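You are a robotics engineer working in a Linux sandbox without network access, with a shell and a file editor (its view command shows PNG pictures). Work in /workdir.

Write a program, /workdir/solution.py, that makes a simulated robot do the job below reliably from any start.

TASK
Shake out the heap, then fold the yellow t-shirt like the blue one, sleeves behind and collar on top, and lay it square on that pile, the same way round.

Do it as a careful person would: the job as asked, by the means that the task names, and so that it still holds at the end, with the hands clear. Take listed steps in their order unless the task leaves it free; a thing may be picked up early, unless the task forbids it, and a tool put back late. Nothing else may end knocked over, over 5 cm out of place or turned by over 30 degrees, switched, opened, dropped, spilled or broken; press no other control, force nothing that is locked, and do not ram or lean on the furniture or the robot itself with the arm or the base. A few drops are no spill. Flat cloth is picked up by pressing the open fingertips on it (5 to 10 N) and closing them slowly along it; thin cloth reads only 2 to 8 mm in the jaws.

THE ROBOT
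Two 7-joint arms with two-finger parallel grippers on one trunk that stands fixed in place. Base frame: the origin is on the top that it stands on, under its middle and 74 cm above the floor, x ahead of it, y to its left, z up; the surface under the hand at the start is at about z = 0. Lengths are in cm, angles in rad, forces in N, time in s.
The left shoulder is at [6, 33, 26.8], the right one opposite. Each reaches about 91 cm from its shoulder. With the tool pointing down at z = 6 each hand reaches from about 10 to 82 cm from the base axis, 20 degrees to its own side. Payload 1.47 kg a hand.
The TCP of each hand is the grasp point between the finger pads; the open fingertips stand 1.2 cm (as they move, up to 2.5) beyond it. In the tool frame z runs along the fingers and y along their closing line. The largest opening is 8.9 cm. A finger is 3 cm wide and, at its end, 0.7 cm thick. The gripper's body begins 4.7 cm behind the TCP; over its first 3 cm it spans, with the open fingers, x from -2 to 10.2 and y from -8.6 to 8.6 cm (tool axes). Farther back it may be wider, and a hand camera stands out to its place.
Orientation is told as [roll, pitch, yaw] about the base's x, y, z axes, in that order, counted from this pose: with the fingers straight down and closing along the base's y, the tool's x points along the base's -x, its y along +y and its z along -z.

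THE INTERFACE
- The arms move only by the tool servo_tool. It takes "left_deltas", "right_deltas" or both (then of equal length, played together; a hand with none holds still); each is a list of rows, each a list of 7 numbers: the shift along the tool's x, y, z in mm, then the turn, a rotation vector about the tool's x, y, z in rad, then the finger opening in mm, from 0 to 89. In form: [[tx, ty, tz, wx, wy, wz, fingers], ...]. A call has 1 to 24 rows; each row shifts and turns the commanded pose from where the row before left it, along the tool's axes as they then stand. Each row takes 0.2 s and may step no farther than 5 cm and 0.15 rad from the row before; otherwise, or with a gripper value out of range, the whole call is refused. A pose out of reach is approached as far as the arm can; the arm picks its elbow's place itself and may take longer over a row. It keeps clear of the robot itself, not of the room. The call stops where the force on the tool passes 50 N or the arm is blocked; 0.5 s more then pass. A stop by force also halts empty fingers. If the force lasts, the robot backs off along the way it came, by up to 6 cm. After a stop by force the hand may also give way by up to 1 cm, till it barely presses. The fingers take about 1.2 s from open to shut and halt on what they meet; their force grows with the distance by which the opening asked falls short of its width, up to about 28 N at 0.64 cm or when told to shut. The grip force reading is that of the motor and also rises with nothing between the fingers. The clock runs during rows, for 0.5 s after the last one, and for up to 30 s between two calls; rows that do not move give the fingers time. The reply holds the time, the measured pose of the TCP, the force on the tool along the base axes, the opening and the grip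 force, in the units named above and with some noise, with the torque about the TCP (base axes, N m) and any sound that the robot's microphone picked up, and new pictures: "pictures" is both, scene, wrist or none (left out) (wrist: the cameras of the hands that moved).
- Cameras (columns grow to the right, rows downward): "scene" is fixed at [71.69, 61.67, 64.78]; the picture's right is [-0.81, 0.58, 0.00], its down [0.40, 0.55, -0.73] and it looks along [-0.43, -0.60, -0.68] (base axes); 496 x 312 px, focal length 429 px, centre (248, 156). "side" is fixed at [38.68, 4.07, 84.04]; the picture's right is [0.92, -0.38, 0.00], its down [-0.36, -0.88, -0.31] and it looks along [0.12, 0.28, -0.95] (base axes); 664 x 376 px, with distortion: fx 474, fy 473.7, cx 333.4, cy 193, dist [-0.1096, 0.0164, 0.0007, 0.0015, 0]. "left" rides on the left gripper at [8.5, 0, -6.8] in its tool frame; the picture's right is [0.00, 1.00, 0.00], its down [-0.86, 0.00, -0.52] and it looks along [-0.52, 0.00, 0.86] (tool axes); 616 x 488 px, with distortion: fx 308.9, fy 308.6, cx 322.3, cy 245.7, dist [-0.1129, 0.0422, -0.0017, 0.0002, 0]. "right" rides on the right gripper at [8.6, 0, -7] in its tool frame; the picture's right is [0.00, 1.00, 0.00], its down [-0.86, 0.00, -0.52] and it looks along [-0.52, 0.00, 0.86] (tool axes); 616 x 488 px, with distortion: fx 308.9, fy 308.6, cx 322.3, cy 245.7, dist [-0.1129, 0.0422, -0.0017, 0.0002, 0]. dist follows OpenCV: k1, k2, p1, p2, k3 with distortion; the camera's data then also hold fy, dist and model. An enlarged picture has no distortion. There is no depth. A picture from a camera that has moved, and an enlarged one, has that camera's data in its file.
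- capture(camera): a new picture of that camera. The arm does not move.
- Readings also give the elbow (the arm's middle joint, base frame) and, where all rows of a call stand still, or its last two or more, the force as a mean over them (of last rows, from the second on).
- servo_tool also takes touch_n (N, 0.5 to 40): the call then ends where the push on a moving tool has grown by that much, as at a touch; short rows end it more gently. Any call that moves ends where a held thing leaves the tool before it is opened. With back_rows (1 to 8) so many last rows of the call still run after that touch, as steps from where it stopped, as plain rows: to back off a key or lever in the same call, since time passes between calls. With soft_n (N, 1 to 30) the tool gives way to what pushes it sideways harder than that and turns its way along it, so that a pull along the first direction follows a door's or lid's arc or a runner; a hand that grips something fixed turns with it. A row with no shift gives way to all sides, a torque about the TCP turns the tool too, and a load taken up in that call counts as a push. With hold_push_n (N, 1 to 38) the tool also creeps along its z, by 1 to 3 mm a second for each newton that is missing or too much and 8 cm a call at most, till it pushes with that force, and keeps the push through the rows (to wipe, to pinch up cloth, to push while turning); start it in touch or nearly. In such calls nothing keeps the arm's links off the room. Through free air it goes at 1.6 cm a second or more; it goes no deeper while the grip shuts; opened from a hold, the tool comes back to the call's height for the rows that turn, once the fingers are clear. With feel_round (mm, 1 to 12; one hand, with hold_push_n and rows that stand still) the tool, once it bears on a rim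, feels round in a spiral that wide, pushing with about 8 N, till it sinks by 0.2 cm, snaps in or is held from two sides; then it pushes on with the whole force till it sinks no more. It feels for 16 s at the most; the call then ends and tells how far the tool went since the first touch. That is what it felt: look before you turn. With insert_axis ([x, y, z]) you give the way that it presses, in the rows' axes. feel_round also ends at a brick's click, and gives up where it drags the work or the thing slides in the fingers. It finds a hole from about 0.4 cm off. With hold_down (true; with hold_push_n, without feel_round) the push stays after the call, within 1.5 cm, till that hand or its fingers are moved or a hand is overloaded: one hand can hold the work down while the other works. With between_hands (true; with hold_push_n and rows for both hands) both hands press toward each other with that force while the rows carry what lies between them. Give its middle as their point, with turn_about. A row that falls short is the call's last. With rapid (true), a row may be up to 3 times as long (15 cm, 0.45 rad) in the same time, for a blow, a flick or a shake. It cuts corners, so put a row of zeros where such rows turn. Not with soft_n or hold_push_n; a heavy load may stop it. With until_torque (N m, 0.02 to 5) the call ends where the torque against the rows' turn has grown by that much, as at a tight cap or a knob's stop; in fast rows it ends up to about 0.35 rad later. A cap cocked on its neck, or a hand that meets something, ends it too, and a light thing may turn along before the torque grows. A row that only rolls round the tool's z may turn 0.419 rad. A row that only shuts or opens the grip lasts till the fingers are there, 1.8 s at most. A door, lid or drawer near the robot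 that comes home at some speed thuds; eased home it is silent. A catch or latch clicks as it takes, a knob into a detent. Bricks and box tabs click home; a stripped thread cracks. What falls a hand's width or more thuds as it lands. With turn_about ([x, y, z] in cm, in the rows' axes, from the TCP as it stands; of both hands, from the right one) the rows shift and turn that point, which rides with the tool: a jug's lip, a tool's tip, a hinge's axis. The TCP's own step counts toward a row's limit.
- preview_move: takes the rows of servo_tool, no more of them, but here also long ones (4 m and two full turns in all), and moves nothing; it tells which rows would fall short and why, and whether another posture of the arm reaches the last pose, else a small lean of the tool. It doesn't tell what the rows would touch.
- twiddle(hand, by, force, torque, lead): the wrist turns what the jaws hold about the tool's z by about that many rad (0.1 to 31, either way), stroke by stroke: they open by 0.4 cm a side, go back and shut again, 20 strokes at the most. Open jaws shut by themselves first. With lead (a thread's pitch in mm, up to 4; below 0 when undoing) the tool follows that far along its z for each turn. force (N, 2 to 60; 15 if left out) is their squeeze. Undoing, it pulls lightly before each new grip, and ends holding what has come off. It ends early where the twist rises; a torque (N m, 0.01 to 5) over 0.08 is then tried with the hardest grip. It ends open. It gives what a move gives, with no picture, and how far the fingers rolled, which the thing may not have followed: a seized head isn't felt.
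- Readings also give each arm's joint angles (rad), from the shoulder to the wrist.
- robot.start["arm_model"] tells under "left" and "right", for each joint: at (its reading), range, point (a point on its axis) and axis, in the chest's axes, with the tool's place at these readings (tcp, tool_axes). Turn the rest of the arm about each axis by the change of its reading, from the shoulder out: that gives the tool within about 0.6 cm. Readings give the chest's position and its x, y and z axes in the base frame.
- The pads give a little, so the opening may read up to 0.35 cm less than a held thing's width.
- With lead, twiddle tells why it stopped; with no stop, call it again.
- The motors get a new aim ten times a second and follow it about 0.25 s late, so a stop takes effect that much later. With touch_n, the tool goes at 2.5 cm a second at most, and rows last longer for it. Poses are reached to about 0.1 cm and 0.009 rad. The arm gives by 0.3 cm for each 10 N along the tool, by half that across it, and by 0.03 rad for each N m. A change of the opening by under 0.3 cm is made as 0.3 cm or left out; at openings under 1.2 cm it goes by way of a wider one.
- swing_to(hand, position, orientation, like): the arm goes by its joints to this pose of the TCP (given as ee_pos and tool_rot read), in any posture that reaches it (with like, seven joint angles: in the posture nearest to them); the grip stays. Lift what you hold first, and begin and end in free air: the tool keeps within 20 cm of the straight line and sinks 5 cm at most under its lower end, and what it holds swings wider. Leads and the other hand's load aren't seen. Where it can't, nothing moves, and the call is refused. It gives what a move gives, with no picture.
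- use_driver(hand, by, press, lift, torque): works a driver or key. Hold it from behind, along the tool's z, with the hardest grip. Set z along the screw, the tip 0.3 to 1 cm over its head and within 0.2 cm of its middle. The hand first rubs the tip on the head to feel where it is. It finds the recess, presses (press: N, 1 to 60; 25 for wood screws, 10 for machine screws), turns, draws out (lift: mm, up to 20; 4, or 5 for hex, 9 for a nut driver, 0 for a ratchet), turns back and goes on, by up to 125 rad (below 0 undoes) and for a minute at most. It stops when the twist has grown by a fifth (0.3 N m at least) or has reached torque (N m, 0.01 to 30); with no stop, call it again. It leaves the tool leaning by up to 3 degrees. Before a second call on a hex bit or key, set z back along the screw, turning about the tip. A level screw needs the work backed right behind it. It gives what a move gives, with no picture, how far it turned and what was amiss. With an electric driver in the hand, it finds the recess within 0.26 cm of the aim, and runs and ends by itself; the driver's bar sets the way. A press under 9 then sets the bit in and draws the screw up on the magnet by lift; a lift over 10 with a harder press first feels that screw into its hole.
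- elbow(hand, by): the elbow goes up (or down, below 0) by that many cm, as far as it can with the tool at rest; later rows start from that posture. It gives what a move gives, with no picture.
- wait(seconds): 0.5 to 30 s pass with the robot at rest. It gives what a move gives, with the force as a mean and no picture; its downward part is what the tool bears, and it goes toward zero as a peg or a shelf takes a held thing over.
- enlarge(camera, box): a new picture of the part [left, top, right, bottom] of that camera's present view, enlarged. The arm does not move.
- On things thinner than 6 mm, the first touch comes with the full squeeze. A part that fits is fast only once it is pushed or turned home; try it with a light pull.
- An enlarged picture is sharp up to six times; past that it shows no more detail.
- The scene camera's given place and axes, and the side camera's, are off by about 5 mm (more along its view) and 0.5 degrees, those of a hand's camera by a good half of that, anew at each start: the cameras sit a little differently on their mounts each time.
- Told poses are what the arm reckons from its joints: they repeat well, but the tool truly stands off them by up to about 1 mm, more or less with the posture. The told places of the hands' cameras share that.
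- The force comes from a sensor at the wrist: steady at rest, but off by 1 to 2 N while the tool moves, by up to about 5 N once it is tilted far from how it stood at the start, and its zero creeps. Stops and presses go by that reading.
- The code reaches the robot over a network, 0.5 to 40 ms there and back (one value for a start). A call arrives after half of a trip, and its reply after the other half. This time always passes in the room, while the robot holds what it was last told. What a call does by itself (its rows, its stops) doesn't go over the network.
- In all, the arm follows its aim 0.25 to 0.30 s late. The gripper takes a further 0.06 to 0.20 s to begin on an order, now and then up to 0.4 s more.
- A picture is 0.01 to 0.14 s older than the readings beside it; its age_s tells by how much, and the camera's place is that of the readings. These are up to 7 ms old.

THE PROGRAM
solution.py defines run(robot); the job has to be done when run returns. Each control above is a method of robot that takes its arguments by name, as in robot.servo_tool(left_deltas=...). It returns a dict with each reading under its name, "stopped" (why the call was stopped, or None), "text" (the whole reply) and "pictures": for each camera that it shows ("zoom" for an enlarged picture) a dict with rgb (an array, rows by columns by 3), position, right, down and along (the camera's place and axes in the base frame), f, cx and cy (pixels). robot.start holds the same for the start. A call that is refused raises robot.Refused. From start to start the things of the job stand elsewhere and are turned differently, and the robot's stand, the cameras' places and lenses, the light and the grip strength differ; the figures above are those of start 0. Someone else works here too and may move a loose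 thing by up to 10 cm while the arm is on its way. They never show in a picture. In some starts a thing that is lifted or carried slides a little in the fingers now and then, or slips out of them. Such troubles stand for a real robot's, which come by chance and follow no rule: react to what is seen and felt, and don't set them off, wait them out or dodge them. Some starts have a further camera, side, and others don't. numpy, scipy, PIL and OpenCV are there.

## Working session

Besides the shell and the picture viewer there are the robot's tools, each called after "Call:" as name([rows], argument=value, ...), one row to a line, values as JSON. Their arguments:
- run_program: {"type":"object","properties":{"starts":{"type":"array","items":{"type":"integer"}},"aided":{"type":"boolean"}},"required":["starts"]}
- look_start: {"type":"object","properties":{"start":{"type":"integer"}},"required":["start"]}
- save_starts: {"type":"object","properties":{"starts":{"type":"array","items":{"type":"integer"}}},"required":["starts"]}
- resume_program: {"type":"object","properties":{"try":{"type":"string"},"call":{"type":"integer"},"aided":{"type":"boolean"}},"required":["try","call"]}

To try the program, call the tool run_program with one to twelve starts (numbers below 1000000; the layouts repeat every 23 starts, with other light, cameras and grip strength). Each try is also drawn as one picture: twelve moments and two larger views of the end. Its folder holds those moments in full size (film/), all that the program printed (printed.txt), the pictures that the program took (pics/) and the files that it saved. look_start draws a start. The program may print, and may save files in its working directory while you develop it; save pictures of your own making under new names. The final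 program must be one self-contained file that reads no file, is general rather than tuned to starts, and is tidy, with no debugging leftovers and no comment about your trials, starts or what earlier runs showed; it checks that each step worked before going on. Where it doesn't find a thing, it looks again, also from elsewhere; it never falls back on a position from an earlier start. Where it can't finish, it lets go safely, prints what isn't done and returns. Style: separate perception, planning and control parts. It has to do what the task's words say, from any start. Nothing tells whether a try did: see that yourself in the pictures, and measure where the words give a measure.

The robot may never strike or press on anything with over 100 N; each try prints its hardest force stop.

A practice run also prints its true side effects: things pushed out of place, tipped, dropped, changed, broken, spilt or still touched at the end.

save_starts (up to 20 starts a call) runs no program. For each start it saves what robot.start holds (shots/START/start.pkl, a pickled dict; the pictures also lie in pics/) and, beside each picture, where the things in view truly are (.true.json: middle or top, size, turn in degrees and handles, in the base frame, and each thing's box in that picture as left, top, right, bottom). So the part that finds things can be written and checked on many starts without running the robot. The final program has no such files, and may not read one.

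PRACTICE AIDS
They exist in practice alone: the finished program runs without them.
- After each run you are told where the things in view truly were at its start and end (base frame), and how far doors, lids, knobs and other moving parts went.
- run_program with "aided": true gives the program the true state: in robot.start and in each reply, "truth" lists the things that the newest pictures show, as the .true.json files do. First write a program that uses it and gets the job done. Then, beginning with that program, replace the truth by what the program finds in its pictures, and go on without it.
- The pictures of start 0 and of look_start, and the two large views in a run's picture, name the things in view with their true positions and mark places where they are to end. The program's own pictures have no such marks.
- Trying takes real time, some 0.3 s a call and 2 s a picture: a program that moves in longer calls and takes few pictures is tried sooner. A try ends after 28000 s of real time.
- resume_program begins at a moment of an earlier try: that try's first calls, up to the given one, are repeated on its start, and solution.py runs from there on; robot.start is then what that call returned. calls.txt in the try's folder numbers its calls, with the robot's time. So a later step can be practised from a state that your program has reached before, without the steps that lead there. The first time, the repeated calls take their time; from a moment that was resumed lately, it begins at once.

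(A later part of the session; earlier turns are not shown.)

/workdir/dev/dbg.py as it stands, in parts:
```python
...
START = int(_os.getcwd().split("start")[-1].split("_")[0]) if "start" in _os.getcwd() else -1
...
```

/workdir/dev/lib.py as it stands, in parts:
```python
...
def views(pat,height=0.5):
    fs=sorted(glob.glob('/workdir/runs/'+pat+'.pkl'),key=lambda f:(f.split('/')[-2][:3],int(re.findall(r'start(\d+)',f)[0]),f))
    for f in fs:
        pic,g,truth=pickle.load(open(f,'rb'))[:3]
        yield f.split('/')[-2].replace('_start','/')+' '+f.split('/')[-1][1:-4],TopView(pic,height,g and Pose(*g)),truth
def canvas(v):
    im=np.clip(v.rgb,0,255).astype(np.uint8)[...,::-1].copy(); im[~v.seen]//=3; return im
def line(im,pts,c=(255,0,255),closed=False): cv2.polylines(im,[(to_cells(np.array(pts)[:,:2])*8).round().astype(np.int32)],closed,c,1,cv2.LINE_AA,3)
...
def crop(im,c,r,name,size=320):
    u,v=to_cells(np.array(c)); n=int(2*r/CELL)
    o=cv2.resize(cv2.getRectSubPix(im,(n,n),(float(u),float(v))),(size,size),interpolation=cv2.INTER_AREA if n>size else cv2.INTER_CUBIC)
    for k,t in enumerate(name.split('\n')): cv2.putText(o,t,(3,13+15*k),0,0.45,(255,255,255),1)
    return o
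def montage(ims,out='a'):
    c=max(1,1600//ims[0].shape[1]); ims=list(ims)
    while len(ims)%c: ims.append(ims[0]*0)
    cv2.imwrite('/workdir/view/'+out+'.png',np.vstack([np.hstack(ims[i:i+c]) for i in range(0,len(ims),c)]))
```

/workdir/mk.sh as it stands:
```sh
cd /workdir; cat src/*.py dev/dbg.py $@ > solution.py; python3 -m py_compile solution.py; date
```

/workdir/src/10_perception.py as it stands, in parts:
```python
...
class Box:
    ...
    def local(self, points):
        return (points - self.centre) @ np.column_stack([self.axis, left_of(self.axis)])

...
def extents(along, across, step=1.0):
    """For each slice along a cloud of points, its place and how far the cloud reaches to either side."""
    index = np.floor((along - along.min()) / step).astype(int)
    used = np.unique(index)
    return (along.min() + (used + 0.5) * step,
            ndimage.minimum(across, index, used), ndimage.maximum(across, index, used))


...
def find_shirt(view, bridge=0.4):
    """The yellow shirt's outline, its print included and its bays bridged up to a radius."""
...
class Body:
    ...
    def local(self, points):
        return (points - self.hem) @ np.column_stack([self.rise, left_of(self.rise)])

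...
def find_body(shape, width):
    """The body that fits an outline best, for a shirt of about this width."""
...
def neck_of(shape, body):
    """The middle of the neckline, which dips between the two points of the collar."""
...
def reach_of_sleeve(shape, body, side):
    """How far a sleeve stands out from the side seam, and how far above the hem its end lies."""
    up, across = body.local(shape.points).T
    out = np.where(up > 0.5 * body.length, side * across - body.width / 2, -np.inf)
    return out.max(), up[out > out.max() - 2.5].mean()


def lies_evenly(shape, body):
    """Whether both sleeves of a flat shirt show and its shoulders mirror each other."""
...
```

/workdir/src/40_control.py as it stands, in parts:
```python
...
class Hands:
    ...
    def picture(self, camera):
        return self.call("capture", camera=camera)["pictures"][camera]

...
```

```bash
cd /workdir && cat dev/mock.py | head -120; cat dev/dbg.py
```

```text
"""kinematic stand-in: checks rows, reach, shelf; draws a fixed polygon"""
import sys, os, pickle, json, numpy as np, cv2, shutil
from scipy.spatial.transform import Rotation as Rot
src=open('/workdir/solution.py').read()
st=int(sys.argv[1]) if len(sys.argv)>1 else 8
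d=f'/tmp/mock_start{st}'; shutil.rmtree(d,ignore_errors=True); os.makedirs(d); os.chdir(d)
G={'__name__':'sol'}; exec(compile(src,'/workdir/solution.py','exec'),G)
D=np.diag([-1.,1,-1])
half=[(0,0),(14,0),(14,24),(19.5,22.5),(23.5,31),(14,37),(6,39.5),(0,38.5)]
poly=np.array(half+[(-x,y) for x,y in half[-2:0:-1]],float)
SH=np.stack([61-poly[:,1],poly[:,0]+0],1)
PILE=np.array([float(v) for v in os.environ.get('PILE','0,-9').split(',')]); WALL=71.3; YC=np.clip(PILE[1]+3.5,0,8)
HEAP=np.array([float(v) for v in os.environ.get('HEAP','55,27').split(',')])
SEQ=os.environ.get('SEQ','heap,T,flat,flat,side1,strip,packet,done').split(',')
half=[(0,0),(16,0),(16,24),(20,23.5),(24,33),(6,42),(0,41)]
poly=np.array(half+[(-x,y) for x,y in half[-2:0:-1]],float)
F=lambda P:np.stack([58-np.array(P,float)[:,1],np.array(P,float)[:,0]+YC],1)
SHAPES=dict(heap=HEAP+np.array([[3,-12.5],[9,-6],[9,2],[5,8],[-5.4,11],[-9,6.5],[-8,-1],[-3,-9]]),T=F([(-16,34),(16,34),(16,9),(24,3),(23,1),(-23,1),(-24,3),(-16,9)]),flat=F(poly),up=F(poly),
  side1=F(np.c_[np.maximum(poly[:,0],-8.8),poly[:,1]]),strip=F(np.c_[np.clip(poly[:,0],-8.8,8.8),np.where(poly[:,1]>30,np.maximum(poly[:,1],40.5),poly[:,1])]),packet=F([(-8.8,-1),(8.8,-1),(8.8,20),(-8.8,20)]),done=np.array([[17,-31],[38,-31],[38,-48],[17,-48.]])+PILE,
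  kite=F([(25,2),(-25,2),(-15,32),(-5,28)]),tri=F([(25,2),(-25,2),(0,20)]),tail=F([(24,18),(-24,20),(0,28)]),turned=np.stack([36+poly[:,0],-9+poly[:,1]*0.55],1))
class Refused(Exception): pass
class Mock:
    Refused=Refused
    def __init__(s):
        s.start=pickle.load(open(f'/workdir/shots/{st%23}/start.pkl','rb')); s.r={k:v for k,v in s.start.items() if k not in('pictures','arm_model')}
        s.arm={h:G['Arm'](s.start['arm_model'][h],np.array([0,0,26.8])) for h in('left','right')}
        s.r['truth']=[{'name':'yellow t-shirt','own_corners':[[57,15,0],[57,-15,0],[30,23.5,0],[30,-23.5,0]],'neck':[22.5,0,0],'lies_open':1,'centre':[38,3,0]}]; s.n=0; s.start['truth']=s.r['truth']
    def pose(s,h): return np.array(s.r[h+'_ee_pos'],float),Rot.from_euler('xyz',s.r[h+'_tool_rot']).as_matrix()@D
    def set(s,h,p,R): s.r[h+'_ee_pos']=list(p); s.r[h+'_tool_rot']=list(Rot.from_matrix(R@D).as_euler('xyz'))
    def check(s,h,p,R,warn):
        q,e=s.arm[h].posture(p,R); s.r[h+'_joint angles']=list(q)
        tcp,T,P,A=s.arm[h].forward(q)
        if e>0.3: warn.setdefault(h+' reach',(p.round(1),R[:,2].round(2),round(e,1),q.round(2)))
        if abs(q[6])>2.85 and s.n>1: warn.setdefault(h+' q7',(p.round(1),q.round(2)))
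        if q[3]>3.06: warn.setdefault(h+' q4',(p.round(1),q.round(2)))
        balls=[(p+R@[0,0,-27],5.5),(P[4],6),(p+R@[8.5,0,-7.5],3),(p+R@[0,0,-12],5.5),(p+R@[0,0,-20],5),((P[3]+P[4])/2,6),(P[3],7)]
        for c,r in balls:
            if np.hypot(max(0,50.5-c[0]),max(0,62-c[2]))<r: warn.setdefault(h+' shelf',(p.round(1),c.round(1)))
            if c[0]+r>WALL: warn.setdefault(h+' wall',(p.round(1),c.round(1)))
            if c[2]-r<0: warn.setdefault(h+' table',(p.round(1),c.round(1)))
            if c[2]+r>82: warn.setdefault(h+' high',(p.round(1),c.round(1)))
            if np.hypot(c[0],c[1])<r+6: warn.setdefault(h+' pole',(p.round(1),c.round(1)))
        s.balls[h]=balls
        if len(s.balls)==2 and (h=='right' or not s.both):
            m=min(np.linalg.norm(a-b)-ra-rb for a,ra in s.balls['left'] for b,rb in s.balls['right'])
            if m<1: warn.setdefault('arms',(h,p.round(1),round(m,1)))
    both=False; balls={}; k=0; was=False
    def stage(s): return SEQ[min(s.k,len(SEQ)-1)]
    def shape(s): return SHAPES[s.stage()]
    def rep(s,dt,**k):
        s.n+=1; s.r['t']+=dt; return dict(s.r,stopped=None,text='',**k)
    def servo_tool(s,left_deltas=None,right_deltas=None,rapid=False,**kw):
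        warn={}; rows={h:r for h,r in(('left',left_deltas),('right',right_deltas)) if r}
        n=len(next(iter(rows.values()))); assert 1<=n<=24 and all(len(r)==n for r in rows.values())
        json.dumps(kw); s.both=len(rows)==2
        for i in range(n):
            for h,rr in rows.items():
                r=rr[i]; k=3 if rapid else 1; p,R=s.pose(h)
                if np.linalg.norm(r[:3])>50*k or np.linalg.norm(r[3:6])>0.15*k or not 0<=r[6]<=89: raise Refused(f'row {i} {h} {np.round(r,3)}')
                p=p+R@r[:3]/10; R=R@Rot.from_rotvec(r[3:6]).as_matrix(); s.set(h,p,R); s.r[h+'_width']=max(r[6]/10,0.45); s.r[h+'_grasp_force']=25 if r[6]<3 else 0
                if i%2==(n-1)%2: s.check(h,p,R,warn)
        now=any(s.r[h+'_width']<0.5 for h in s.arm)
        if s.was and not now: s.k+=1
        s.was=now
        for k,v in warn.items(): print('call',s.n+1,k,*v)
        return s.rep(n*0.2+0.5)
    def swing_to(s,hand,position,orientation,like=None):
        s.set(hand,np.array(position),Rot.from_euler('xyz',orientation).as_matrix()@D); w={}; s.check(hand,*s.pose(hand),w)
        for k,v in w.items(): print('swing',k,*v)
        return s.rep(4)
    def elbow(s,hand,by): return s.rep(1)
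    def wait(s,seconds): return s.rep(seconds)
    def preview_move(s,**k): return s.rep(0)
    def capture(s,camera):
        pic=dict(s.start['pictures'][camera])
        if camera in s.arm:
            p,R=s.pose(camera); pic.update(position=p+R@[8.5,0,-6.8],right=R@[0,1,0],down=R@[-.856,0,-.517],along=R@[-.517,0,.856])
            im=np.zeros_like(pic['rgb']); im[:]=(180,145,110)
            for P,z,c in((np.array([[17,-31],[38,-31],[38,-35],[36.5,-39.5],[38,-44],[38,-48],[17,-48.]])+PILE,3.5,(60,120,200)),(s.shape(),0.3,(200,160,30)))+((((np.array([[30,-4],[38,-4],[38,4],[30,4.]])+[0,YC],0.3,(40,60,140)),)) if s.stage()=='up' else ())+((np.array([[31,-36],[36,-36],[36,-43],[31,-43.]])+PILE,3.5,(45,95,165)),(np.array([[WALL,-70],[90,-70],[90,60],[WALL,60.]]),0,(110,140,120))):
                P=np.vstack([np.linspace(a,b,16) for a,b in zip(P,np.roll(P,-1,0))])
                uv=G['project'](pic,np.c_[P,np.full(len(P),z)]); uv=uv[uv[:,0]>-3e3]
                if len(uv)>2: cv2.fillPoly(im,[uv.astype(np.int32)],c)
            pic['rgb']=im
        return s.rep(0.05,pictures={camera:pic})
G['reject']=lambda *a:None; G['ATTEMPTS']=1; G['SPREADS']=6
m=Mock(); G['run'](m); print('done calls',m.n,'t',round(m.r['t']))

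# ---- development only
import re as _re, time as _time, pickle as _pickle, os as _os, traceback as _tb
_T0 = _time.time()
_LOG = open("log.txt", "a", buffering=1)
def log(*a):
    print(*[np.round(x, 2).tolist() if isinstance(x, (np.ndarray, float)) else x for x in a], file=_LOG)
_call = Hands.call
Hands.n = 0
Hands.truth = None
def _logged(s, control, **a):
    try:
        rep = _call(s, control, **a)
    except Exception as e:
        log("REFUSED", control, e); raise
    s.n += 1
    if rep.get("truth"):
        for t in rep["truth"]:
            if t["name"].startswith("yellow"): s.truth = t
    l = s.reading
    f = lambda v, n=1: ",".join("%.*f" % (n, x) for x in v)
    if control in ("capture", "enlarge"):
        t = s.truth
        log("#%d pic %s" % (s.n, a.get("camera")), *([t["own_corners"], t["neck"], t["lies_open"]] if t else []))
    else:
        opts = {k: v for k, v in a.items() if not k.endswith("deltas") and k not in ("like", "orientation", "position")}
        n = len(a.get("left_deltas") or a.get("right_deltas") or [])
        hs = [h for h in HANDS if h + "_deltas" in a or a.get("hand") == h or control == "wait"]
        log("#%d %s %d %s t=%.1f w=%.0f" % (s.n, control[:5], n, opts or "", l["t"], _time.time() - _T0), " | ".join("%s p %s F %s w %.2f g %.0f q %s" % (h[0], f(l[h + "_ee_pos"]), f(l[h + "_contact_force"]), l[h + "_width"], l[h + "_grasp_force"], f(l[h + "_joint angles"])) for h in hs), ("STOP " + rep["stopped"][:110]) if rep.get("stopped") else "")
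        for line in rep["text"].splitlines():
            if "joints allow" not in line and "mean force" not in line and not line.startswith("stopped in") and not _re.match(r"(t|chest \w+|stopped|(left|right)_(ee_pos|tool_rot|contact_force|torque|width|grasp_force|joint angles|elbow)):", line): log("     !", line[:300])
    return rep
Hands.call = _logged
START = int(_os.getcwd().split("start")[-1].split("_")[0]) if "start" in _os.getcwd() else -1
_views = [0]
def dump(tag, view, shape=None, marks=(), lines=(), truth=None):
    im = np.clip(view.rgb, 0, 255).astype(np.uint8)[..., ::-1].copy()
    im[~view.seen] //= 3
    if shape is not None:
        cv2.polylines(im, [to_cells(shape.outline).round().astype(np.int32)], True, (255, 0, 255), 1)
    for l in lines: cv2.polylines(im, [to_cells(np.array(l)[:, :2]).round().astype(np.int32)], True, (255, 255, 0), 1)
    for m in marks: cv2.circle(im, tuple(int(v) for v in to_cells(np.array(m[:2]))), 5, (0, 0, 255), 2)
    if truth:
        for k, m in zip("HHSSN", truth["own_corners"] + [truth["neck"]]):
            cv2.putText(im, k, tuple(int(v) for v in to_cells(np.array(m[:2])) + (-5, 5)), 0, 0.5, (255, 0, 0), 2)
    _views[0] += 1
    cv2.imwrite("v%02d_%s.png" % (_views[0], tag), im)
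    _pickle.dump((dict(view.picture), view.gripper and (view.gripper.p, view.gripper.axes, view.gripper.grip), truth), open("v%02d_%s.pkl" % (_views[0], tag), "wb"))
def resumed(robot):
    if "arm_model" not in robot.start:
        robot.start["arm_model"] = _pickle.load(open("/workdir/shots/%d/start.pkl" % (START % 23), "rb"))["arm_model"]
    H = Hands(robot)
    for h in HANDS: H.grip[h] = min(89.0, H.width(h) * 10) if H.width(h) > 1.6 else 0.0
    for t in robot.start.get("truth") or []:
        if t["name"].startswith("yellow"): H.truth = t
    return H
```

```bash
cd /workdir && sh mk.sh dev/dbg2.py && (python3 dev/mock.py 8 | tail -15; cat /tmp/mock_start8/log.txt | grep "==" | cut -c1-150 | head -40) ; SEQ=heap,T,up,turned,flat,flat,side1,strip,packet,done python3 dev/mock.py 8 | tail -8
```

```text
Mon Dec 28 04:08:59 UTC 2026
call 55 arms right [26.6  7.4 11. ] 0.3
call 63 arms right [55.7 -1.4 10.9] -0.0
call 64 arms right [55.7 -1.4 11. ] 0.0
call 83 arms right [57.3 -6.4 10.5] -0.1
call 84 arms right [57.3 -6.4  6. ] -0.1
call 85 arms right [57.3 -6.4  2.5] -0.1
call 86 arms right [52.6 -6.4  7. ] 0.1
call 87 arms right [46.3 -6.4 15.5] 0.1
call 88 arms right [ 24.2 -53.5  26.4] -0.7
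call 89 arms right [ 19.8 -53.2  25.1] -0.8
call 90 arms right [ 33.  -54.    8.9] -0.7
call 91 arms right [ 34.  -54.   10.5] -0.7
call 92 arms right [ 34.1 -51.7  16.8] 0.9
The yellow shirt lies folded on the pile.
done calls 104 t 200
== find_pile
== look 1 top None area 284.4 print 0.0 w 21.77 l 15.28 m 7.04 rise [-0.83, -0.55] hem [61.95, 31.22]
== spread_by_tips
== pinch left [49.66, 37.53] [0.34, -0.94] facing 0.34
== pinch right [58.2, 14.91] [-0.15, 0.99] facing 0.15
== spread 34.08 53.25
== look 2 top None area 1135.16 print 0.0 w 31.8 l 32.8 m 0.1 rise [1.0, 0.0] hem [24.2, 0.1]
== spread_by_hem
== pinch left [24.2, 13.7] [1.0, 0.0] facing -1.57
== pinch right [24.2, -13.5] [1.0, 0.0] facing 1.57
== spread 40.6 29.8
== look 3 top None area 1432.72 print 0.0 w 31.8 l 41.6 m 0.1 rise [-1.0, 0.0] hem [58.0, 0.1]
== draw_sleeves_out 0.0
== pinch left [26.7, 23.4] [-0.0, -1.0] facing -0.0
== pinch right [26.72, -23.0] [0.0, 1.0] facing -0.0
== fold_side 1 0.0
== look 4 top None area 1432.72 print 0.0 w 31.8 l 41.6 m 0.1 rise [-1.0, 0.0] hem [58.0, 0.1]
== pinch right [26.72, -23.0] [-0.0, 1.0] facing 0.0
== pinch left [55.44, -15.8] [-0.0, 1.0] facing 0.0
== fold_side -1 0.0
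== look 5 top None area 1071.92 print 0.0 w 24.6 l 41.6 m 2.17 rise [-1.0, 0.0] hem [58.0, 3.68]
== pinch left [26.7, 23.4] [-0.0, -1.0] facing -0.0
== pinch right [55.69, 16.0] [-0.0, -1.0] facing -0.0
== fold_in_half 0.0
== look 6 top None area 719.72 print 0.0 w 40.9 l 17.41 m 3.24 rise [-0.0, -1.0] hem [37.36, 8.8]
== pinch left [16.7, 6.7] [0.98, -0.2] facing 1.37
== pinch right [16.9, -6.5] [0.98, 0.2] facing -1.37
== stack
== find_pile
== lay_on_pile 0.0
== look 7 top None area 336.6 print 0.0 w 19.8 l 16.54 m 4.68 rise [-0.01, -1.0] hem [48.76, 8.17]
== pinch left [58.6, 6.5] [-1.0, -0.0] facing -1.57
== pinch right [58.6, -6.3] [-1.0, -0.0] facing -1.57
== look 8 top None area 254.68 print 25.08 w 17.6 l 13.82 m 5.76 rise [0.0, -1.0] hem [27.95, -41.4]
== pat
== look 9 top None area 254.68 print 25.08 w 17.6 l 13.82 m 5.76 rise [0.0, -1.0] hem [27.95, -41.4]
call 109 arms right [46.3 -6.4 15.5] 0.1
call 110 arms right [ 24.2 -53.5  26.4] -0.7
call 111 arms right [ 19.8 -53.2  25.1] -0.8
call 112 arms right [ 33.  -54.    8.9] -0.7
call 113 arms right [ 34.  -54.   10.5] -0.7
call 114 arms right [ 34.1 -51.7  16.8] 0.9
The yellow shirt lies folded on the pile.
done calls 126 t 254
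```

```bash
cd /workdir && cat dev/lib.py | head -50; ls runs | tail -15; ls runs/025_start57 | head -40
```

```text
import glob,pickle,re,os,cv2,numpy as np,sys
G={'__name__':'sol'}
exec(compile(''.join(open(f).read() for f in sorted(glob.glob('/workdir/src/*.py'))),'sol','exec'),G)
globals().update({k:v for k,v in G.items() if not k.startswith('__')})
def views(pat,height=0.5):
    fs=sorted(glob.glob('/workdir/runs/'+pat+'.pkl'),key=lambda f:(f.split('/')[-2][:3],int(re.findall(r'start(\d+)',f)[0]),f))
    for f in fs:
        pic,g,truth=pickle.load(open(f,'rb'))[:3]
        yield f.split('/')[-2].replace('_start','/')+' '+f.split('/')[-1][1:-4],TopView(pic,height,g and Pose(*g)),truth
def canvas(v):
    im=np.clip(v.rgb,0,255).astype(np.uint8)[...,::-1].copy(); im[~v.seen]//=3; return im
def line(im,pts,c=(255,0,255),closed=False): cv2.polylines(im,[(to_cells(np.array(pts)[:,:2])*8).round().astype(np.int32)],closed,c,1,cv2.LINE_AA,3)
def dot(im,p,c=(0,0,255)): cv2.circle(im,tuple(int(x) for x in to_cells(np.array(p[:2]))),4,c,2)
def crop(im,c,r,name,size=320):
    u,v=to_cells(np.array(c)); n=int(2*r/CELL)
    o=cv2.resize(cv2.getRectSubPix(im,(n,n),(float(u),float(v))),(size,size),interpolation=cv2.INTER_AREA if n>size else cv2.INTER_CUBIC)
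    for k,t in enumerate(name.split('\n')): cv2.putText(o,t,(3,13+15*k),0,0.45,(255,255,255),1)
    return o
def montage(ims,out='a'):
    c=max(1,1600//ims[0].shape[1]); ims=list(ims)
    while len(ims)%c: ims.append(ims[0]*0)
    cv2.imwrite('/workdir/view/'+out+'.png',np.vstack([np.hstack(ims[i:i+c]) for i in range(0,len(ims),c)]))
024_start50
024_start52
024_start54
025_start55
025_start56
025_start57
025_start58
025_start59
025_start60
025_start61
025_start62
025_start63
025_start64
025_start65
025_start66
calls.txt
film
film.png
log.txt
pics
printed.txt
solution.py
v01_look.pkl
v01_look.png
v02_look.pkl
v02_look.png
v03_look.pkl
v03_look.png
v04_look.pkl
v04_look.png
v05_look.pkl
v05_look.png
v06_look.pkl
v06_look.png
v07_look.pkl
v07_look.png
v08_look.pkl
v08_look.png
v09_look.pkl
v09_look.png
v10_look.pkl
v10_look.png
v11_look.pkl
v11_look.png
v12_look.pkl
v12_look.png
v13_look.pkl
v13_look.png
v14_look.pkl
v14_look.png
v15_look.pkl
v15_look.png
v16_look.pkl
v16_look.png
v17_look.pkl
```

```bash
cd /workdir && cat > dev/ev.py <<'E'
import sys; sys.path.insert(0,'/workdir/dev')
from lib import *
ims=[]
for pat in sys.argv[1:]:
  for name,v,t in views(pat+'/v*_look'):
    if v.picture['position'][2]<50: continue
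    s=find_shirt(v)
    if s is None or s.cut_off: continue
    L=42.6; W=0.75*L
    b=find_body(s,W)
    if b is None: continue
    if b.misfit<2.2 and b.length>0.93*L and s.area>0.85*L*W and b.rise[0]<-0.95:
        up, across = b.local(s.points).T
        places, _, top = extents(across - b.local(neck_of(s, b))[1], up, 0.4)
        out = np.arange(1.0, 0.42 * b.width, 0.5)
        d = np.interp(out, places, top) - np.interp(-out, places, top)
        d -= out * (d @ out) / (out @ out)
        e=lies_evenly(s,b)
        print(name, e, 'm %.2f rms %.2f'%(b.misfit, np.sqrt(np.mean(d**2))), [round(reach_of_sleeve(s,b,k)[0],1) for k in (1,-1)], 'pr %.0f'%s.printed)
        if not e or np.sqrt(np.mean(d**2))>0.45:
            im=canvas(v); line(im,s.outline); ims.append(crop(im,s.centre,32,name+'\n%s %.2f'%(e,np.sqrt(np.mean(d**2)))))
if ims: montage(ims)
E
python3 dev/ev.py '025_*' '024_*' | awk '{print}' | head -80
```

```text
025/55 08_look False m 0.60 rms 0.86 [np.float64(3.6), np.float64(0.7)] pr 0
025/55 09_look False m 0.95 rms 0.71 [np.float64(0.6), np.float64(3.5)] pr 0
025/55 10_look False m 0.55 rms 0.69 [np.float64(1.6), np.float64(2.4)] pr 0
025/56 03_look True m 0.39 rms 0.26 [np.float64(7.1), np.float64(6.5)] pr 0
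025/56 05_look False m 1.05 rms 0.26 [np.float64(1.4), np.float64(1.3)] pr 40
025/56 07_look False m 0.63 rms 0.85 [np.float64(5.7), np.float64(3.9)] pr 0
025/56 08_look True m 1.35 rms 0.63 [np.float64(10.5), np.float64(9.9)] pr 0
025/57 03_look True m 0.27 rms 0.27 [np.float64(8.4), np.float64(7.4)] pr 0
025/57 04_look True m 0.33 rms 0.19 [np.float64(9.7), np.float64(7.9)] pr 0
025/57 14_look True m 0.22 rms 0.13 [np.float64(5.0), np.float64(8.4)] pr 41
025/57 16_look True m 0.48 rms 0.13 [np.float64(3.8), np.float64(4.6)] pr 0
025/57 17_look True m 0.51 rms 0.13 [np.float64(4.6), np.float64(5.3)] pr 0
025/58 03_look True m 0.20 rms 0.31 [np.float64(6.8), np.float64(7.6)] pr 0
025/58 04_look True m 0.36 rms 0.17 [np.float64(9.5), np.float64(8.2)] pr 0
025/58 17_look True m 0.32 rms 0.13 [np.float64(8.3), np.float64(4.6)] pr 0
025/58 18_look True m 0.44 rms 0.14 [np.float64(9.3), np.float64(6.5)] pr 0
025/59 03_look True m 0.25 rms 0.18 [np.float64(7.9), np.float64(7.9)] pr 0
025/59 04_look True m 0.36 rms 0.14 [np.float64(8.1), np.float64(8.5)] pr 0
025/59 10_look True m 0.42 rms 0.20 [np.float64(8.4), np.float64(8.2)] pr 0
025/59 11_look True m 0.43 rms 0.13 [np.float64(9.0), np.float64(8.3)] pr 0
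025/60 06_look True m 0.45 rms 0.34 [np.float64(7.9), np.float64(8.5)] pr 0
025/60 07_look True m 0.60 rms 0.21 [np.float64(9.5), np.float64(8.3)] pr 0
025/61 04_look True m 0.48 rms 0.30 [np.float64(6.0), np.float64(8.6)] pr 0
025/61 05_look True m 0.20 rms 0.25 [np.float64(9.5), np.float64(8.7)] pr 0
025/62 03_look True m 0.34 rms 0.12 [np.float64(6.8), np.float64(7.8)] pr 0
025/62 04_look True m 0.40 rms 0.17 [np.float64(8.3), np.float64(8.7)] pr 0
025/63 03_look True m 0.62 rms 0.25 [np.float64(6.4), np.float64(9.1)] pr 0
025/63 04_look True m 0.68 rms 0.20 [np.float64(9.6), np.float64(8.7)] pr 0
025/64 03_look True m 0.20 rms 0.24 [np.float64(7.2), np.float64(5.6)] pr 0
025/64 04_look True m 0.52 rms 0.24 [np.float64(9.4), np.float64(8.0)] pr 0
025/65 03_look True m 0.36 rms 0.20 [np.float64(6.4), np.float64(6.5)] pr 0
025/65 04_look True m 0.33 rms 0.11 [np.float64(9.2), np.float64(8.0)] pr 0
025/65 11_look True m 0.31 rms 0.15 [np.float64(8.8), np.float64(7.1)] pr 41
025/65 13_look True m 0.37 rms 0.18 [np.float64(5.9), np.float64(8.7)] pr 0
025/65 14_look True m 0.64 rms 0.23 [np.float64(8.0), np.float64(8.6)] pr 0
025/66 03_look True m 0.36 rms 0.15 [np.float64(8.1), np.float64(7.5)] pr 0
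025/66 04_look True m 0.41 rms 0.17 [np.float64(9.0), np.float64(8.4)] pr 0
024/36 03_look True m 0.36 rms 0.18 [np.float64(6.0), np.float64(7.4)] pr 0
024/36 04_look True m 0.76 rms 0.23 [np.float64(6.3), np.float64(6.3)] pr 0
024/36 05_look True m 0.73 rms 0.18 [np.float64(10.2), np.float64(7.4)] pr 0
024/37 03_look True m 0.24 rms 0.14 [np.float64(6.6), np.float64(8.2)] pr 0
024/37 04_look True m 0.45 rms 0.15 [np.float64(8.6), np.float64(8.6)] pr 0
024/38 04_look True m 0.18 rms 0.14 [np.float64(6.9), np.float64(8.4)] pr 0
024/38 05_look True m 0.36 rms 0.13 [np.float64(9.4), np.float64(8.6)] pr 0
024/39 03_look True m 0.25 rms 0.14 [np.float64(4.9), np.float64(7.9)] pr 0
024/39 04_look True m 0.38 rms 0.17 [np.float64(9.3), np.float64(7.9)] pr 0
024/44 03_look True m 0.44 rms 0.29 [np.float64(6.3), np.float64(8.1)] pr 0
024/44 05_look True m 0.22 rms 0.16 [np.float64(2.7), np.float64(2.1)] pr 40
024/44 12_look True m 0.52 rms 0.20 [np.float64(7.9), np.float64(5.9)] pr 0
024/44 13_look True m 0.81 rms 0.21 [np.float64(10.0), np.float64(7.3)] pr 0
024/46 03_look True m 0.44 rms 0.47 [np.float64(8.1), np.float64(4.7)] pr 0
024/46 04_look True m 0.25 rms 0.19 [np.float64(9.2), np.float64(7.6)] pr 0
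024/47 03_look True m 0.34 rms 0.16 [np.float64(7.2), np.float64(8.6)] pr 0
024/47 06_look True m 0.34 rms 0.22 [np.float64(3.8), np.float64(5.6)] pr 0
024/47 07_look True m 0.24 rms 0.09 [np.float64(4.9), np.float64(5.5)] pr 0
024/48 04_look True m 0.51 rms 0.17 [np.float64(5.1), np.float64(8.4)] pr 0
024/48 05_look True m 0.50 rms 0.22 [np.float64(9.5), np.float64(8.7)] pr 0
024/48 17_look True m 0.62 rms 0.40 [np.float64(3.6), np.float64(2.1)] pr 0
024/48 18_look True m 0.83 rms 0.22 [np.float64(4.0), np.float64(9.4)] pr 0
024/49 05_look True m 0.67 rms 0.22 [np.float64(5.2), np.float64(4.2)] pr 0
024/49 06_look True m 0.44 rms 0.14 [np.float64(6.2), np.float64(6.0)] pr 0
024/50 03_look True m 0.48 rms 0.22 [np.float64(8.5), np.float64(7.8)] pr 0
024/50 04_look True m 0.48 rms 0.15 [np.float64(9.0), np.float64(7.9)] pr 0
024/52 04_look True m 0.26 rms 0.45 [np.float64(8.5), np.float64(8.1)] pr 0
024/52 05_look True m 0.33 rms 0.19 [np.float64(9.1), np.float64(8.6)] pr 0
024/54 03_look True m 0.26 rms 0.27 [np.float64(8.6), np.float64(5.1)] pr 0
024/54 04_look True m 0.36 rms 0.26 [np.float64(9.8), np.float64(8.0)] pr 0
```

```bash
cd /workdir && cat > dev/e12.py <<'E'
LAST_ATTEMPT_S, LAST_SPREAD_S = 420.0, 640.0
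if START in (77, 78):
    _even, _asked = lies_evenly, []
    def lies_evenly(shape, body):
        _asked.append(1)
        return len(_asked) > 1 and _even(shape, body)
E
rm -rf /tmp/src_026; cp -r src /tmp/src_026; sh mk.sh dev/dbg2.py dev/e12.py && python3 dev/mock.py 8 | tail -2
```

```text
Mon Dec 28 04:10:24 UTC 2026
The yellow shirt lies folded on the pile.
done calls 104 t 200
```

Call:
run_program(starts=[67,68,69,70,71,72,73,74,75,76,77,78])

```text
start 67: the program ran to its end; ended at 278 s after 121 calls; force stops 0; side effects: none; picture: runs/026_start67/film.png
truly, at the start (base frame, cm): yellow t-shirt middle [59.0, 26.4, 3.2], its own corners (two of the hem, then the upper outer ends) [[51.1, 27.0, 0.1], [58.4, 26.8, 0.1], [62.5, 15.9, 0.1], [54.7, 34.8, 0.1]], the middle of its top edge [67.0, 22.9, 0.5], 20% lying open
truly, at the end (base frame, cm): yellow t-shirt middle [25.8, -48.3, 5.4], its own corners (two of the hem, then the upper outer ends) [[34.9, -51.6, 5.3], [34.4, -53.1, 5.5], [27.3, -43.6, 5.5], [28.4, -49.3, 4.9]], the middle of its top edge [35.4, -52.3, 5.6], 25% lying open; folded blue t-shirt middle [25.9, -48.9, 3.1], turned -105.0 degrees; folded green t-shirt middle [26.1, -49.2, 1.0], turned -106.0 degrees; checked napkin middle [54.8, -50.4, 2.2], its own corners [[63.6, -44.7, 0.1], [57.5, -55.5, 0.1], [56.9, -58.0, 0.1], [44.1, -38.5, 0.1]], 26% lying open
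The yellow shirt lies folded on the pile.

start 68: the program ran to its end; ended at 361 s after 160 calls; force stops 0; side effects: none; picture: runs/026_start68/film.png
truly, at the start (base frame, cm): yellow t-shirt middle [66.1, 27.8, 3.2], its own corners (two of the hem, then the upper outer ends) [[58.2, 28.4, 0.1], [65.5, 28.2, 0.1], [69.7, 17.3, 0.1], [61.7, 36.1, 0.1]], the middle of its top edge [74.1, 24.4, 0.5], 21% lying open
truly, at the end (base frame, cm): yellow t-shirt middle [32.2, -44.4, 5.4], its own corners (two of the hem, then the upper outer ends) [[44.2, -43.1, 5.2], [42.3, -48.5, 5.6], [33.9, -38.6, 5.9], [29.3, -43.6, 5.0]], the middle of its top edge [42.4, -45.2, 5.1], 26% lying open; folded blue t-shirt middle [33.0, -44.6, 3.1], turned -96.0 degrees; folded green t-shirt middle [33.3, -45.0, 1.0], turned -96.0 degrees; checked napkin middle [59.8, -45.4, 2.2], its own corners [[68.6, -39.7, 0.1], [62.5, -50.5, 0.1], [61.9, -53.0, 0.1], [49.1, -33.5, 0.1]], 26% lying open
The yellow shirt lies folded on the pile.

start 69: the program ran to its end; ended at 264 s after 118 calls; force stops 0; side effects: none; picture: runs/026_start69/film.png
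truly, at the start (base frame, cm): yellow t-shirt middle [55.0, 26.9, 3.2], its own corners (two of the hem, then the upper outer ends) [[47.1, 27.7, 0.1], [54.4, 27.3, 0.1], [58.4, 16.3, 0.1], [50.8, 35.3, 0.1]], the middle of its top edge [63.0, 23.3, 0.5], 20% lying open
truly, at the end (base frame, cm): yellow t-shirt middle [26.0, -49.0, 5.3], its own corners (two of the hem, then the upper outer ends) [[36.2, -48.1, 4.6], [34.7, -52.1, 5.0], [25.1, -44.7, 5.5], [27.3, -49.6, 4.6]], the middle of its top edge [37.3, -48.7, 5.2], 26% lying open; folded blue t-shirt middle [26.9, -49.3, 3.1], turned -99.0 degrees; folded green t-shirt middle [27.1, -50.0, 1.0], turned -100.0 degrees; checked napkin middle [54.8, -50.4, 2.2], its own corners [[63.7, -44.6, 0.1], [57.5, -55.5, 0.1], [56.9, -58.0, 0.1], [44.1, -38.5, 0.1]], 26% lying open
The yellow shirt lies folded on the pile.

start 70: the program ran to its end; ended at 269 s after 120 calls; force stops 0; side effects: none; picture: runs/026_start70/film.png
truly, at the start (base frame, cm): yellow t-shirt middle [50.2, 25.8, 3.2], its own corners (two of the hem, then the upper outer ends) [[42.6, 23.3, 0.1], [49.4, 25.9, 0.1], [57.5, 17.5, 0.1], [42.9, 31.8, 0.1]], the middle of its top edge [58.8, 25.7, 0.5], 21% lying open
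truly, at the end (base frame, cm): yellow t-shirt middle [26.9, -49.3, 5.4], its own corners (two of the hem, then the upper outer ends) [[38.0, -47.2, 5.0], [36.2, -49.5, 5.4], [27.2, -44.6, 5.4], [27.8, -54.4, 5.6]], the middle of its top edge [36.5, -47.4, 5.6], 24% lying open; folded blue t-shirt middle [27.6, -50.2, 3.1], turned -82.0 degrees; folded green t-shirt middle [28.0, -49.5, 1.0], turned -82.0 degrees; checked napkin middle [54.8, -50.4, 2.2], its own corners [[63.6, -44.7, 0.1], [57.5, -55.5, 0.1], [56.9, -58.0, 0.1], [44.1, -38.5, 0.1]], 26% lying open
The yellow shirt lies folded on the pile.

start 71: the program ran to its end; ended at 349 s after 156 calls; force stops 0; side effects: none; picture: runs/026_start71/film.png
truly, at the start (base frame, cm): yellow t-shirt middle [58.9, 17.8, 3.2], its own corners (two of the hem, then the upper outer ends) [[51.5, 14.8, 0.1], [58.1, 17.9, 0.1], [66.7, 10.0, 0.1], [51.2, 23.3, 0.1]], the middle of its top edge [67.6, 18.3, 0.5], 21% lying open
truly, at the end (base frame, cm): yellow t-shirt middle [26.7, -49.5, 5.4], its own corners (two of the hem, then the upper outer ends) [[39.2, -47.0, 5.5], [36.7, -55.0, 5.4], [27.5, -44.0, 6.0], [23.7, -51.2, 4.7]], the middle of its top edge [36.6, -47.9, 5.6], 27% lying open; folded blue t-shirt middle [28.3, -49.1, 3.1], turned -90.0 degrees; folded green t-shirt middle [28.5, -49.1, 1.0], turned -91.0 degrees; checked napkin middle [54.8, -50.4, 2.2], its own corners [[63.7, -44.6, 0.1], [57.5, -55.5, 0.1], [56.9, -58.0, 0.1], [44.1, -38.5, 0.1]], 26% lying open
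The yellow shirt lies folded on the pile.

start 72: the program ran to its end; ended at 537 s after 229 calls; force stops 0; side effects: none; picture: runs/026_start72/film.png
truly, at the start (base frame, cm): yellow t-shirt middle [59.3, 19.9, 3.2], its own corners (two of the hem, then the upper outer ends) [[51.7, 22.3, 0.1], [58.8, 20.5, 0.1], [60.5, 9.0, 0.1], [56.8, 29.1, 0.1]], the middle of its top edge [66.4, 14.9, 0.5], 21% lying open
truly, at the end (base frame, cm): yellow t-shirt middle [50.0, 0.2, 1.0], its own corners (two of the hem, then the upper outer ends) [[38.4, 1.3, 3.3], [56.4, 24.8, 0.8], [41.4, 11.5, 0.1], [53.5, -21.3, 2.4]], the middle of its top edge [50.5, -1.9, 0.2], 40% lying open; checked napkin middle [54.8, -50.4, 2.2], its own corners [[63.6, -44.7, 0.1], [57.5, -55.5, 0.1], [56.9, -58.0, 0.1], [44.1, -38.5, 0.1]], 26% lying open; folded blue t-shirt middle [28.4, -48.9, 3.1], turned -89.0 degrees; folded green t-shirt middle [28.7, -48.8, 1.0], turned -90.0 degrees
A step failed: the shirt does not lie flat.
Not done: the yellow shirt does not lie neatly folded on the pile.

start 73: the program ran to its end; ended at 253 s after 117 calls; force stops 0; side effects: none; picture: runs/026_start73/film.png
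truly, at the start (base frame, cm): yellow t-shirt middle [65.7, 32.2, 3.2], its own corners (two of the hem, then the upper outer ends) [[57.8, 32.7, 0.1], [65.1, 32.6, 0.1], [69.4, 21.7, 0.1], [61.3, 40.5, 0.1]], the middle of its top edge [73.8, 28.8, 0.5], 21% lying open
truly, at the end (base frame, cm): yellow t-shirt middle [30.9, -44.5, 5.4], its own corners (two of the hem, then the upper outer ends) [[41.2, -42.4, 5.3], [39.9, -46.4, 4.8], [30.3, -40.3, 6.6], [29.8, -40.5, 5.0]], the middle of its top edge [41.2, -43.7, 4.9], 25% lying open; folded blue t-shirt middle [32.5, -45.1, 3.1], turned -86.0 degrees; folded green t-shirt middle [33.0, -44.8, 1.0], turned -87.0 degrees; checked napkin middle [59.8, -45.4, 2.2], its own corners [[68.6, -39.7, 0.1], [62.5, -50.5, 0.1], [61.9, -53.0, 0.1], [49.1, -33.5, 0.1]], 26% lying open
The yellow shirt lies folded on the pile.

start 74: the program ran to its end; ended at 251 s after 118 calls; force stops 0; side effects: none; picture: runs/026_start74/film.png
truly, at the start (base frame, cm): yellow t-shirt middle [64.4, 26.9, 3.2], its own corners (two of the hem, then the upper outer ends) [[56.7, 28.8, 0.1], [63.8, 27.4, 0.1], [66.2, 16.0, 0.1], [61.4, 35.9, 0.1]], the middle of its top edge [71.7, 22.2, 0.5], 21% lying open
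truly, at the end (base frame, cm): yellow t-shirt middle [31.2, -44.7, 5.4], its own corners (two of the hem, then the upper outer ends) [[43.3, -43.5, 4.4], [41.8, -46.7, 5.3], [31.0, -39.0, 5.9], [30.5, -46.1, 4.6]], the middle of its top edge [40.9, -44.8, 6.1], 25% lying open; folded blue t-shirt middle [31.6, -44.6, 3.1], turned -92.0 degrees; folded green t-shirt middle [31.9, -44.8, 1.0], turned -93.0 degrees; checked napkin middle [59.8, -45.4, 2.2], its own corners [[68.6, -39.7, 0.1], [62.5, -50.5, 0.1], [61.9, -53.0, 0.1], [49.1, -33.5, 0.1]], 26% lying open
The yellow shirt lies folded on the pile.

start 75: the program ran to its end; ended at 285 s after 128 calls; force stops 0; side effects: none; picture: runs/026_start75/film.png
truly, at the start (base frame, cm): yellow t-shirt middle [61.7, 38.2, 3.2], its own corners (two of the hem, then the upper outer ends) [[53.9, 37.4, 0.1], [61.1, 38.5, 0.1], [67.1, 28.5, 0.1], [56.0, 45.6, 0.1]], the middle of its top edge [70.2, 36.3, 0.5], 20% lying open
truly, at the end (base frame, cm): yellow t-shirt middle [25.5, -38.8, 5.4], its own corners (two of the hem, then the upper outer ends) [[34.1, -40.2, 5.4], [34.6, -42.1, 5.0], [27.7, -33.5, 5.5], [24.5, -36.8, 5.1]], the middle of its top edge [36.2, -38.4, 4.6], 25% lying open; folded blue t-shirt middle [26.3, -39.6, 3.1], turned -93.0 degrees; folded green t-shirt middle [26.6, -39.9, 1.0], turned -94.0 degrees; checked napkin middle [54.8, -40.4, 2.2], its own corners [[63.7, -34.6, 0.1], [57.5, -45.5, 0.1], [56.9, -48.0, 0.1], [44.1, -28.5, 0.1]], 26% lying open
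The yellow shirt lies folded on the pile.

start 76: the program ran to its end; ended at 285 s after 136 calls; force stops 0; side effects: none; picture: runs/026_start76/film.png
truly, at the start (base frame, cm): yellow t-shirt middle [58.0, 17.6, 3.2], its own corners (two of the hem, then the upper outer ends) [[50.2, 19.4, 0.1], [57.4, 18.1, 0.1], [59.9, 6.7, 0.1], [54.9, 26.5, 0.1]], the middle of its top edge [65.3, 13.0, 0.5], 21% lying open
truly, at the end (base frame, cm): yellow t-shirt middle [27.4, -50.0, 5.3], its own corners (two of the hem, then the upper outer ends) [[38.1, -48.4, 4.9], [37.5, -52.2, 5.2], [27.2, -45.8, 5.5], [26.9, -55.5, 5.2]], the middle of its top edge [37.9, -48.7, 5.6], 26% lying open; folded blue t-shirt middle [28.7, -50.0, 3.1], turned -90.0 degrees; folded green t-shirt middle [29.0, -49.9, 1.0], turned -90.0 degrees; checked napkin middle [54.8, -50.4, 2.2], its own corners [[63.6, -44.7, 0.1], [57.5, -55.5, 0.1], [56.9, -58.0, 0.1], [44.1, -38.5, 0.1]], 26% lying open
The yellow shirt lies folded on the pile.

start 77: the program ran to its end; ended at 316 s after 143 calls; force stops 0; side effects: none; picture: runs/026_start77/film.png
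truly, at the start (base frame, cm): yellow t-shirt middle [58.5, 34.7, 3.2], its own corners (two of the hem, then the upper outer ends) [[50.7, 33.1, 0.1], [57.8, 35.0, 0.1], [64.8, 25.7, 0.1], [51.9, 41.5, 0.1]], the middle of its top edge [67.1, 33.8, 0.5], 21% lying open
truly, at the end (base frame, cm): yellow t-shirt middle [27.0, -39.3, 5.4], its own corners (two of the hem, then the upper outer ends) [[37.0, -38.3, 4.9], [35.3, -41.4, 5.4], [28.0, -33.4, 5.6], [26.3, -39.3, 4.8]], the middle of its top edge [37.7, -38.9, 4.8], 25% lying open; folded blue t-shirt middle [28.4, -39.4, 3.1], turned -91.0 degrees; folded green t-shirt middle [28.7, -39.5, 1.0], turned -92.0 degrees; checked napkin middle [54.8, -40.4, 2.2], its own corners [[63.6, -34.7, 0.1], [57.5, -45.5, 0.1], [56.9, -48.0, 0.1], [44.1, -28.5, 0.1]], 26% lying open
The yellow shirt lies folded on the pile.

start 78: the program ran to its end; ended at 334 s after 149 calls; force stops 0; side effects: none; picture: runs/026_start78/film.png
truly, at the start (base frame, cm): yellow t-shirt middle [54.8, 16.6, 3.2], its own corners (two of the hem, then the upper outer ends) [[47.0, 15.0, 0.1], [54.1, 16.9, 0.1], [61.1, 7.6, 0.1], [48.2, 23.4, 0.1]], the middle of its top edge [63.4, 15.6, 0.5], 20% lying open
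truly, at the end (base frame, cm): yellow t-shirt middle [26.3, -49.2, 5.4], its own corners (two of the hem, then the upper outer ends) [[37.3, -48.2, 5.2], [35.9, -52.2, 5.1], [27.0, -43.8, 6.2], [25.9, -50.1, 4.6]], the middle of its top edge [36.5, -49.4, 5.7], 25% lying open; folded blue t-shirt middle [26.5, -48.6, 3.1], turned -99.0 degrees; folded green t-shirt middle [26.7, -49.3, 1.0], turned -100.0 degrees; checked napkin middle [54.8, -50.4, 2.2], its own corners [[63.6, -44.7, 0.1], [57.5, -55.5, 0.1], [56.9, -58.0, 0.1], [44.1, -38.5, 0.1]], 26% lying open
The yellow shirt lies folded on the pile.
```

```bash
cd /workdir && python3 dev/brief.py 026 | cut -c1-220
```

```text
67: v1 tips v2 hem v3 sleeves side 1 v4 side -1 v5 in_half v6 lay v7 
    check table [48.54, -0.63] -0.06 20.21 15.93 [0.39, 0.42, 0.32, 0.31, 0.47] top None
    v8 
    check pile [0.68, 0.24] -0.06 19.65 16.14 [0.35, 0.18, 0.36, 0.19, 0.51, 0.67] top None
    pat v9 
    check pile [0.65, 0.26] -0.06 20.06 16.24 [0.26, 0.3, 0.31, 0.25, 0.5, 0.58] top None
   
68: v1 tips draw_in v2 tips v3 hem v4 tips v5 hem v6 sleeves side 1 v7 side -1 v8 in_half v9 lay v10 
    check table [49.21, -3.28] 0.04 20.59 16.84 [0.1, 0.19, 0.3, 0.19, 0.52] top None
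    v11 
    check pile [0.64, 0.0] -0.02 20.59 17.22 [0.05, 0.33, 0.32, 0.0, 0.53, 0.33] top None
    pat v12 
    check pile [0.54, 0.12] -0.02 20.71 17.29 [0.08, 0.23, 0.36, 0.06, 0.55, 0.31] top None
   
69: v1 tips v2 hem v3 sleeves side 1 v4 side -1 v5 in_half v6 lay v7 
    check table [50.4, -0.4] 0.0 20.4 16.8 [0.15, 0.43, 0.33, 0.19, 0.44] top None
    v8 
    check pile [0.11, 0.14] 0.02 20.5 17.45 [0.12, 0.38, 0.45, 0.31, 0.44, 0.2] top None
    pat v9 
    check pile [0.04, 0.22] 0.03 20.79 17.6 [0.18, 0.34, 0.49, 0.44, 0.47, 0.32] top None
   
70: v1 tips v2 hem v3 sleeves side 1 v4 side -1 v5 in_half v6 lay v7 
    check table [49.91, -0.18] 0.03 19.95 16.16 [0.6, 0.22, 0.21, 0.12, 0.46] top None
    v8 
    check pile [0.74, 0.8] -0.05 20.15 16.81 [0.39, 0.39, 0.55, 0.12, 0.47, 0.69] top None
    pat v9 
    check pile [0.56, 0.88] -0.04 20.54 16.73 [0.37, 0.27, 0.49, 0.06, 0.49, 0.71] top None
   
71: v1 tips draw_in v2 tips v3 hem v4 tips v5 hem v6 sleeves side 1 v7 side -1 v8 in_half v9 lay v10 
    check table [47.99, -3.54] 0.04 21.19 17.57 [0.23, 0.16, 0.58, 0.19, 0.54] top None
    v11 
    check pile [0.04, -0.48] -0.03 20.34 17.9 [0.36, 0.5, 0.47, 0.44, 0.56, 0.48] top None
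    pat v12 
    check pile [0.11, -0.48] -0.01 20.74 18.1 [0.44, 0.42, 0.56, 0.38, 0.58, 0.44] top None
   
72: v1 tips v2 apex tips v3 apex tips v4 apex tips v5 apex tail v6 hem v7 turn_round !an arm cannot follow its path let_go v8 tail v9 apex tips v10 apex tips v11 apex tips v12 apex tips let_go
73: v1 tips v2 hem v3 sleeves side 1 v4 side -1 v5 in_half v6 lay v7 
    check table [50.33, -0.62] 0.02 20.33 16.34 [0.35, 0.29, 0.32, 0.25, 0.48] top None
    v8 
    check pile [-0.45, 0.45] -0.01 20.28 16.96 [0.23, 0.4, 0.46, 0.25, 0.46, 0.32] top None
    pat v9 
    check pile [-0.59, 0.54] 0.0 20.32 16.9 [0.21, 0.55, 0.43, 0.19, 0.48, 0.34] top None
   
74: v1 tips v2 hem v3 sleeves side 1 v4 side -1 v5 in_half v6 lay v7 
    check table [47.83, -1.29] 0.05 20.94 16.38 [0.29, 0.26, 0.25, 0.0, 0.46] top None
    v8 
    check pile [0.96, -0.16] -0.04 20.17 16.76 [0.17, 0.13, 0.49, 0.13, 0.51, 0.59] top None
    pat v9 
    check pile [0.92, -0.13] -0.03 20.34 16.79 [0.13, 0.26, 0.44, 0.19, 0.53, 0.53] top None
   
75: v1 tips draw_in v2 tips v3 hem v4 sleeves side 1 v5 side -1 v6 in_half v7 lay v8 
    check table [50.39, 2.41] 0.03 20.14 16.2 [0.34, 0.23, 0.48, 0.19, 0.49] top None
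    v9 
    check pile [-0.02, 0.53] -0.05 20.33 16.36 [0.28, 0.42, 0.43, 0.25, 0.44, 0.58] top None
    pat v10 
    check pile [0.02, 0.53] -0.05 20.6 16.42 [0.25, 0.41, 0.43, 0.38, 0.45, 0.55] top None
   
76: v1 tips v2 hem v3 sleeves side 1 v4 !the fingers did not take the cloth side 1 0.7 v5 side -1 v6 in_half v7 lay v8 
    check table [50.55, -0.66] 0.06 20.53 17.54 [0.19, 0.19, 0.42, 0.13, 0.48] top None
    v9 
    check pile [0.05, -0.24] -0.02 20.56 17.8 [0.18, 0.29, 0.64, 0.31, 0.46, 0.28] top None
    pat v10 
    check pile [0.01, -0.07] -0.0 20.6 17.47 [0.17, 0.3, 0.45, 0.31, 0.47, 0.1] top None
   
77: v1 tips v2 hem v3 tips v4 hem v5 sleeves side 1 v6 side -1 v7 in_half v8 lay v9 
    check table [50.27, 3.35] 0.02 20.15 16.03 [0.43, 0.29, 0.26, 0.06, 0.47] top None
    v10 
    check pile [-0.27, 0.08] -0.03 20.67 16.54 [0.23, 0.35, 0.4, 0.06, 0.44, 0.29] top None
    pat v11 
    check pile [-0.48, -0.11] -0.04 20.68 16.54 [0.22, 0.37, 0.32, 0.13, 0.46, 0.34] top None
   
78: v1 tips v2 hem v3 tips v4 hem v5 sleeves side 1 v6 side -1 v7 in_half v8 lay v9 
    check table [47.87, -0.97] 0.05 19.95 16.26 [0.36, 0.2, 0.26, 0.06, 0.5] top None
    v10 
    check pile [0.95, -0.8] 0.04 20.31 16.97 [0.2, 0.54, 0.46, 0.0, 0.48, 0.62] top None
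    pat v11 
    check pile [0.89, -0.89] 0.05 20.47 17.18 [0.13, 0.55, 0.5, 0.0, 0.49, 0.6] top None
   
```

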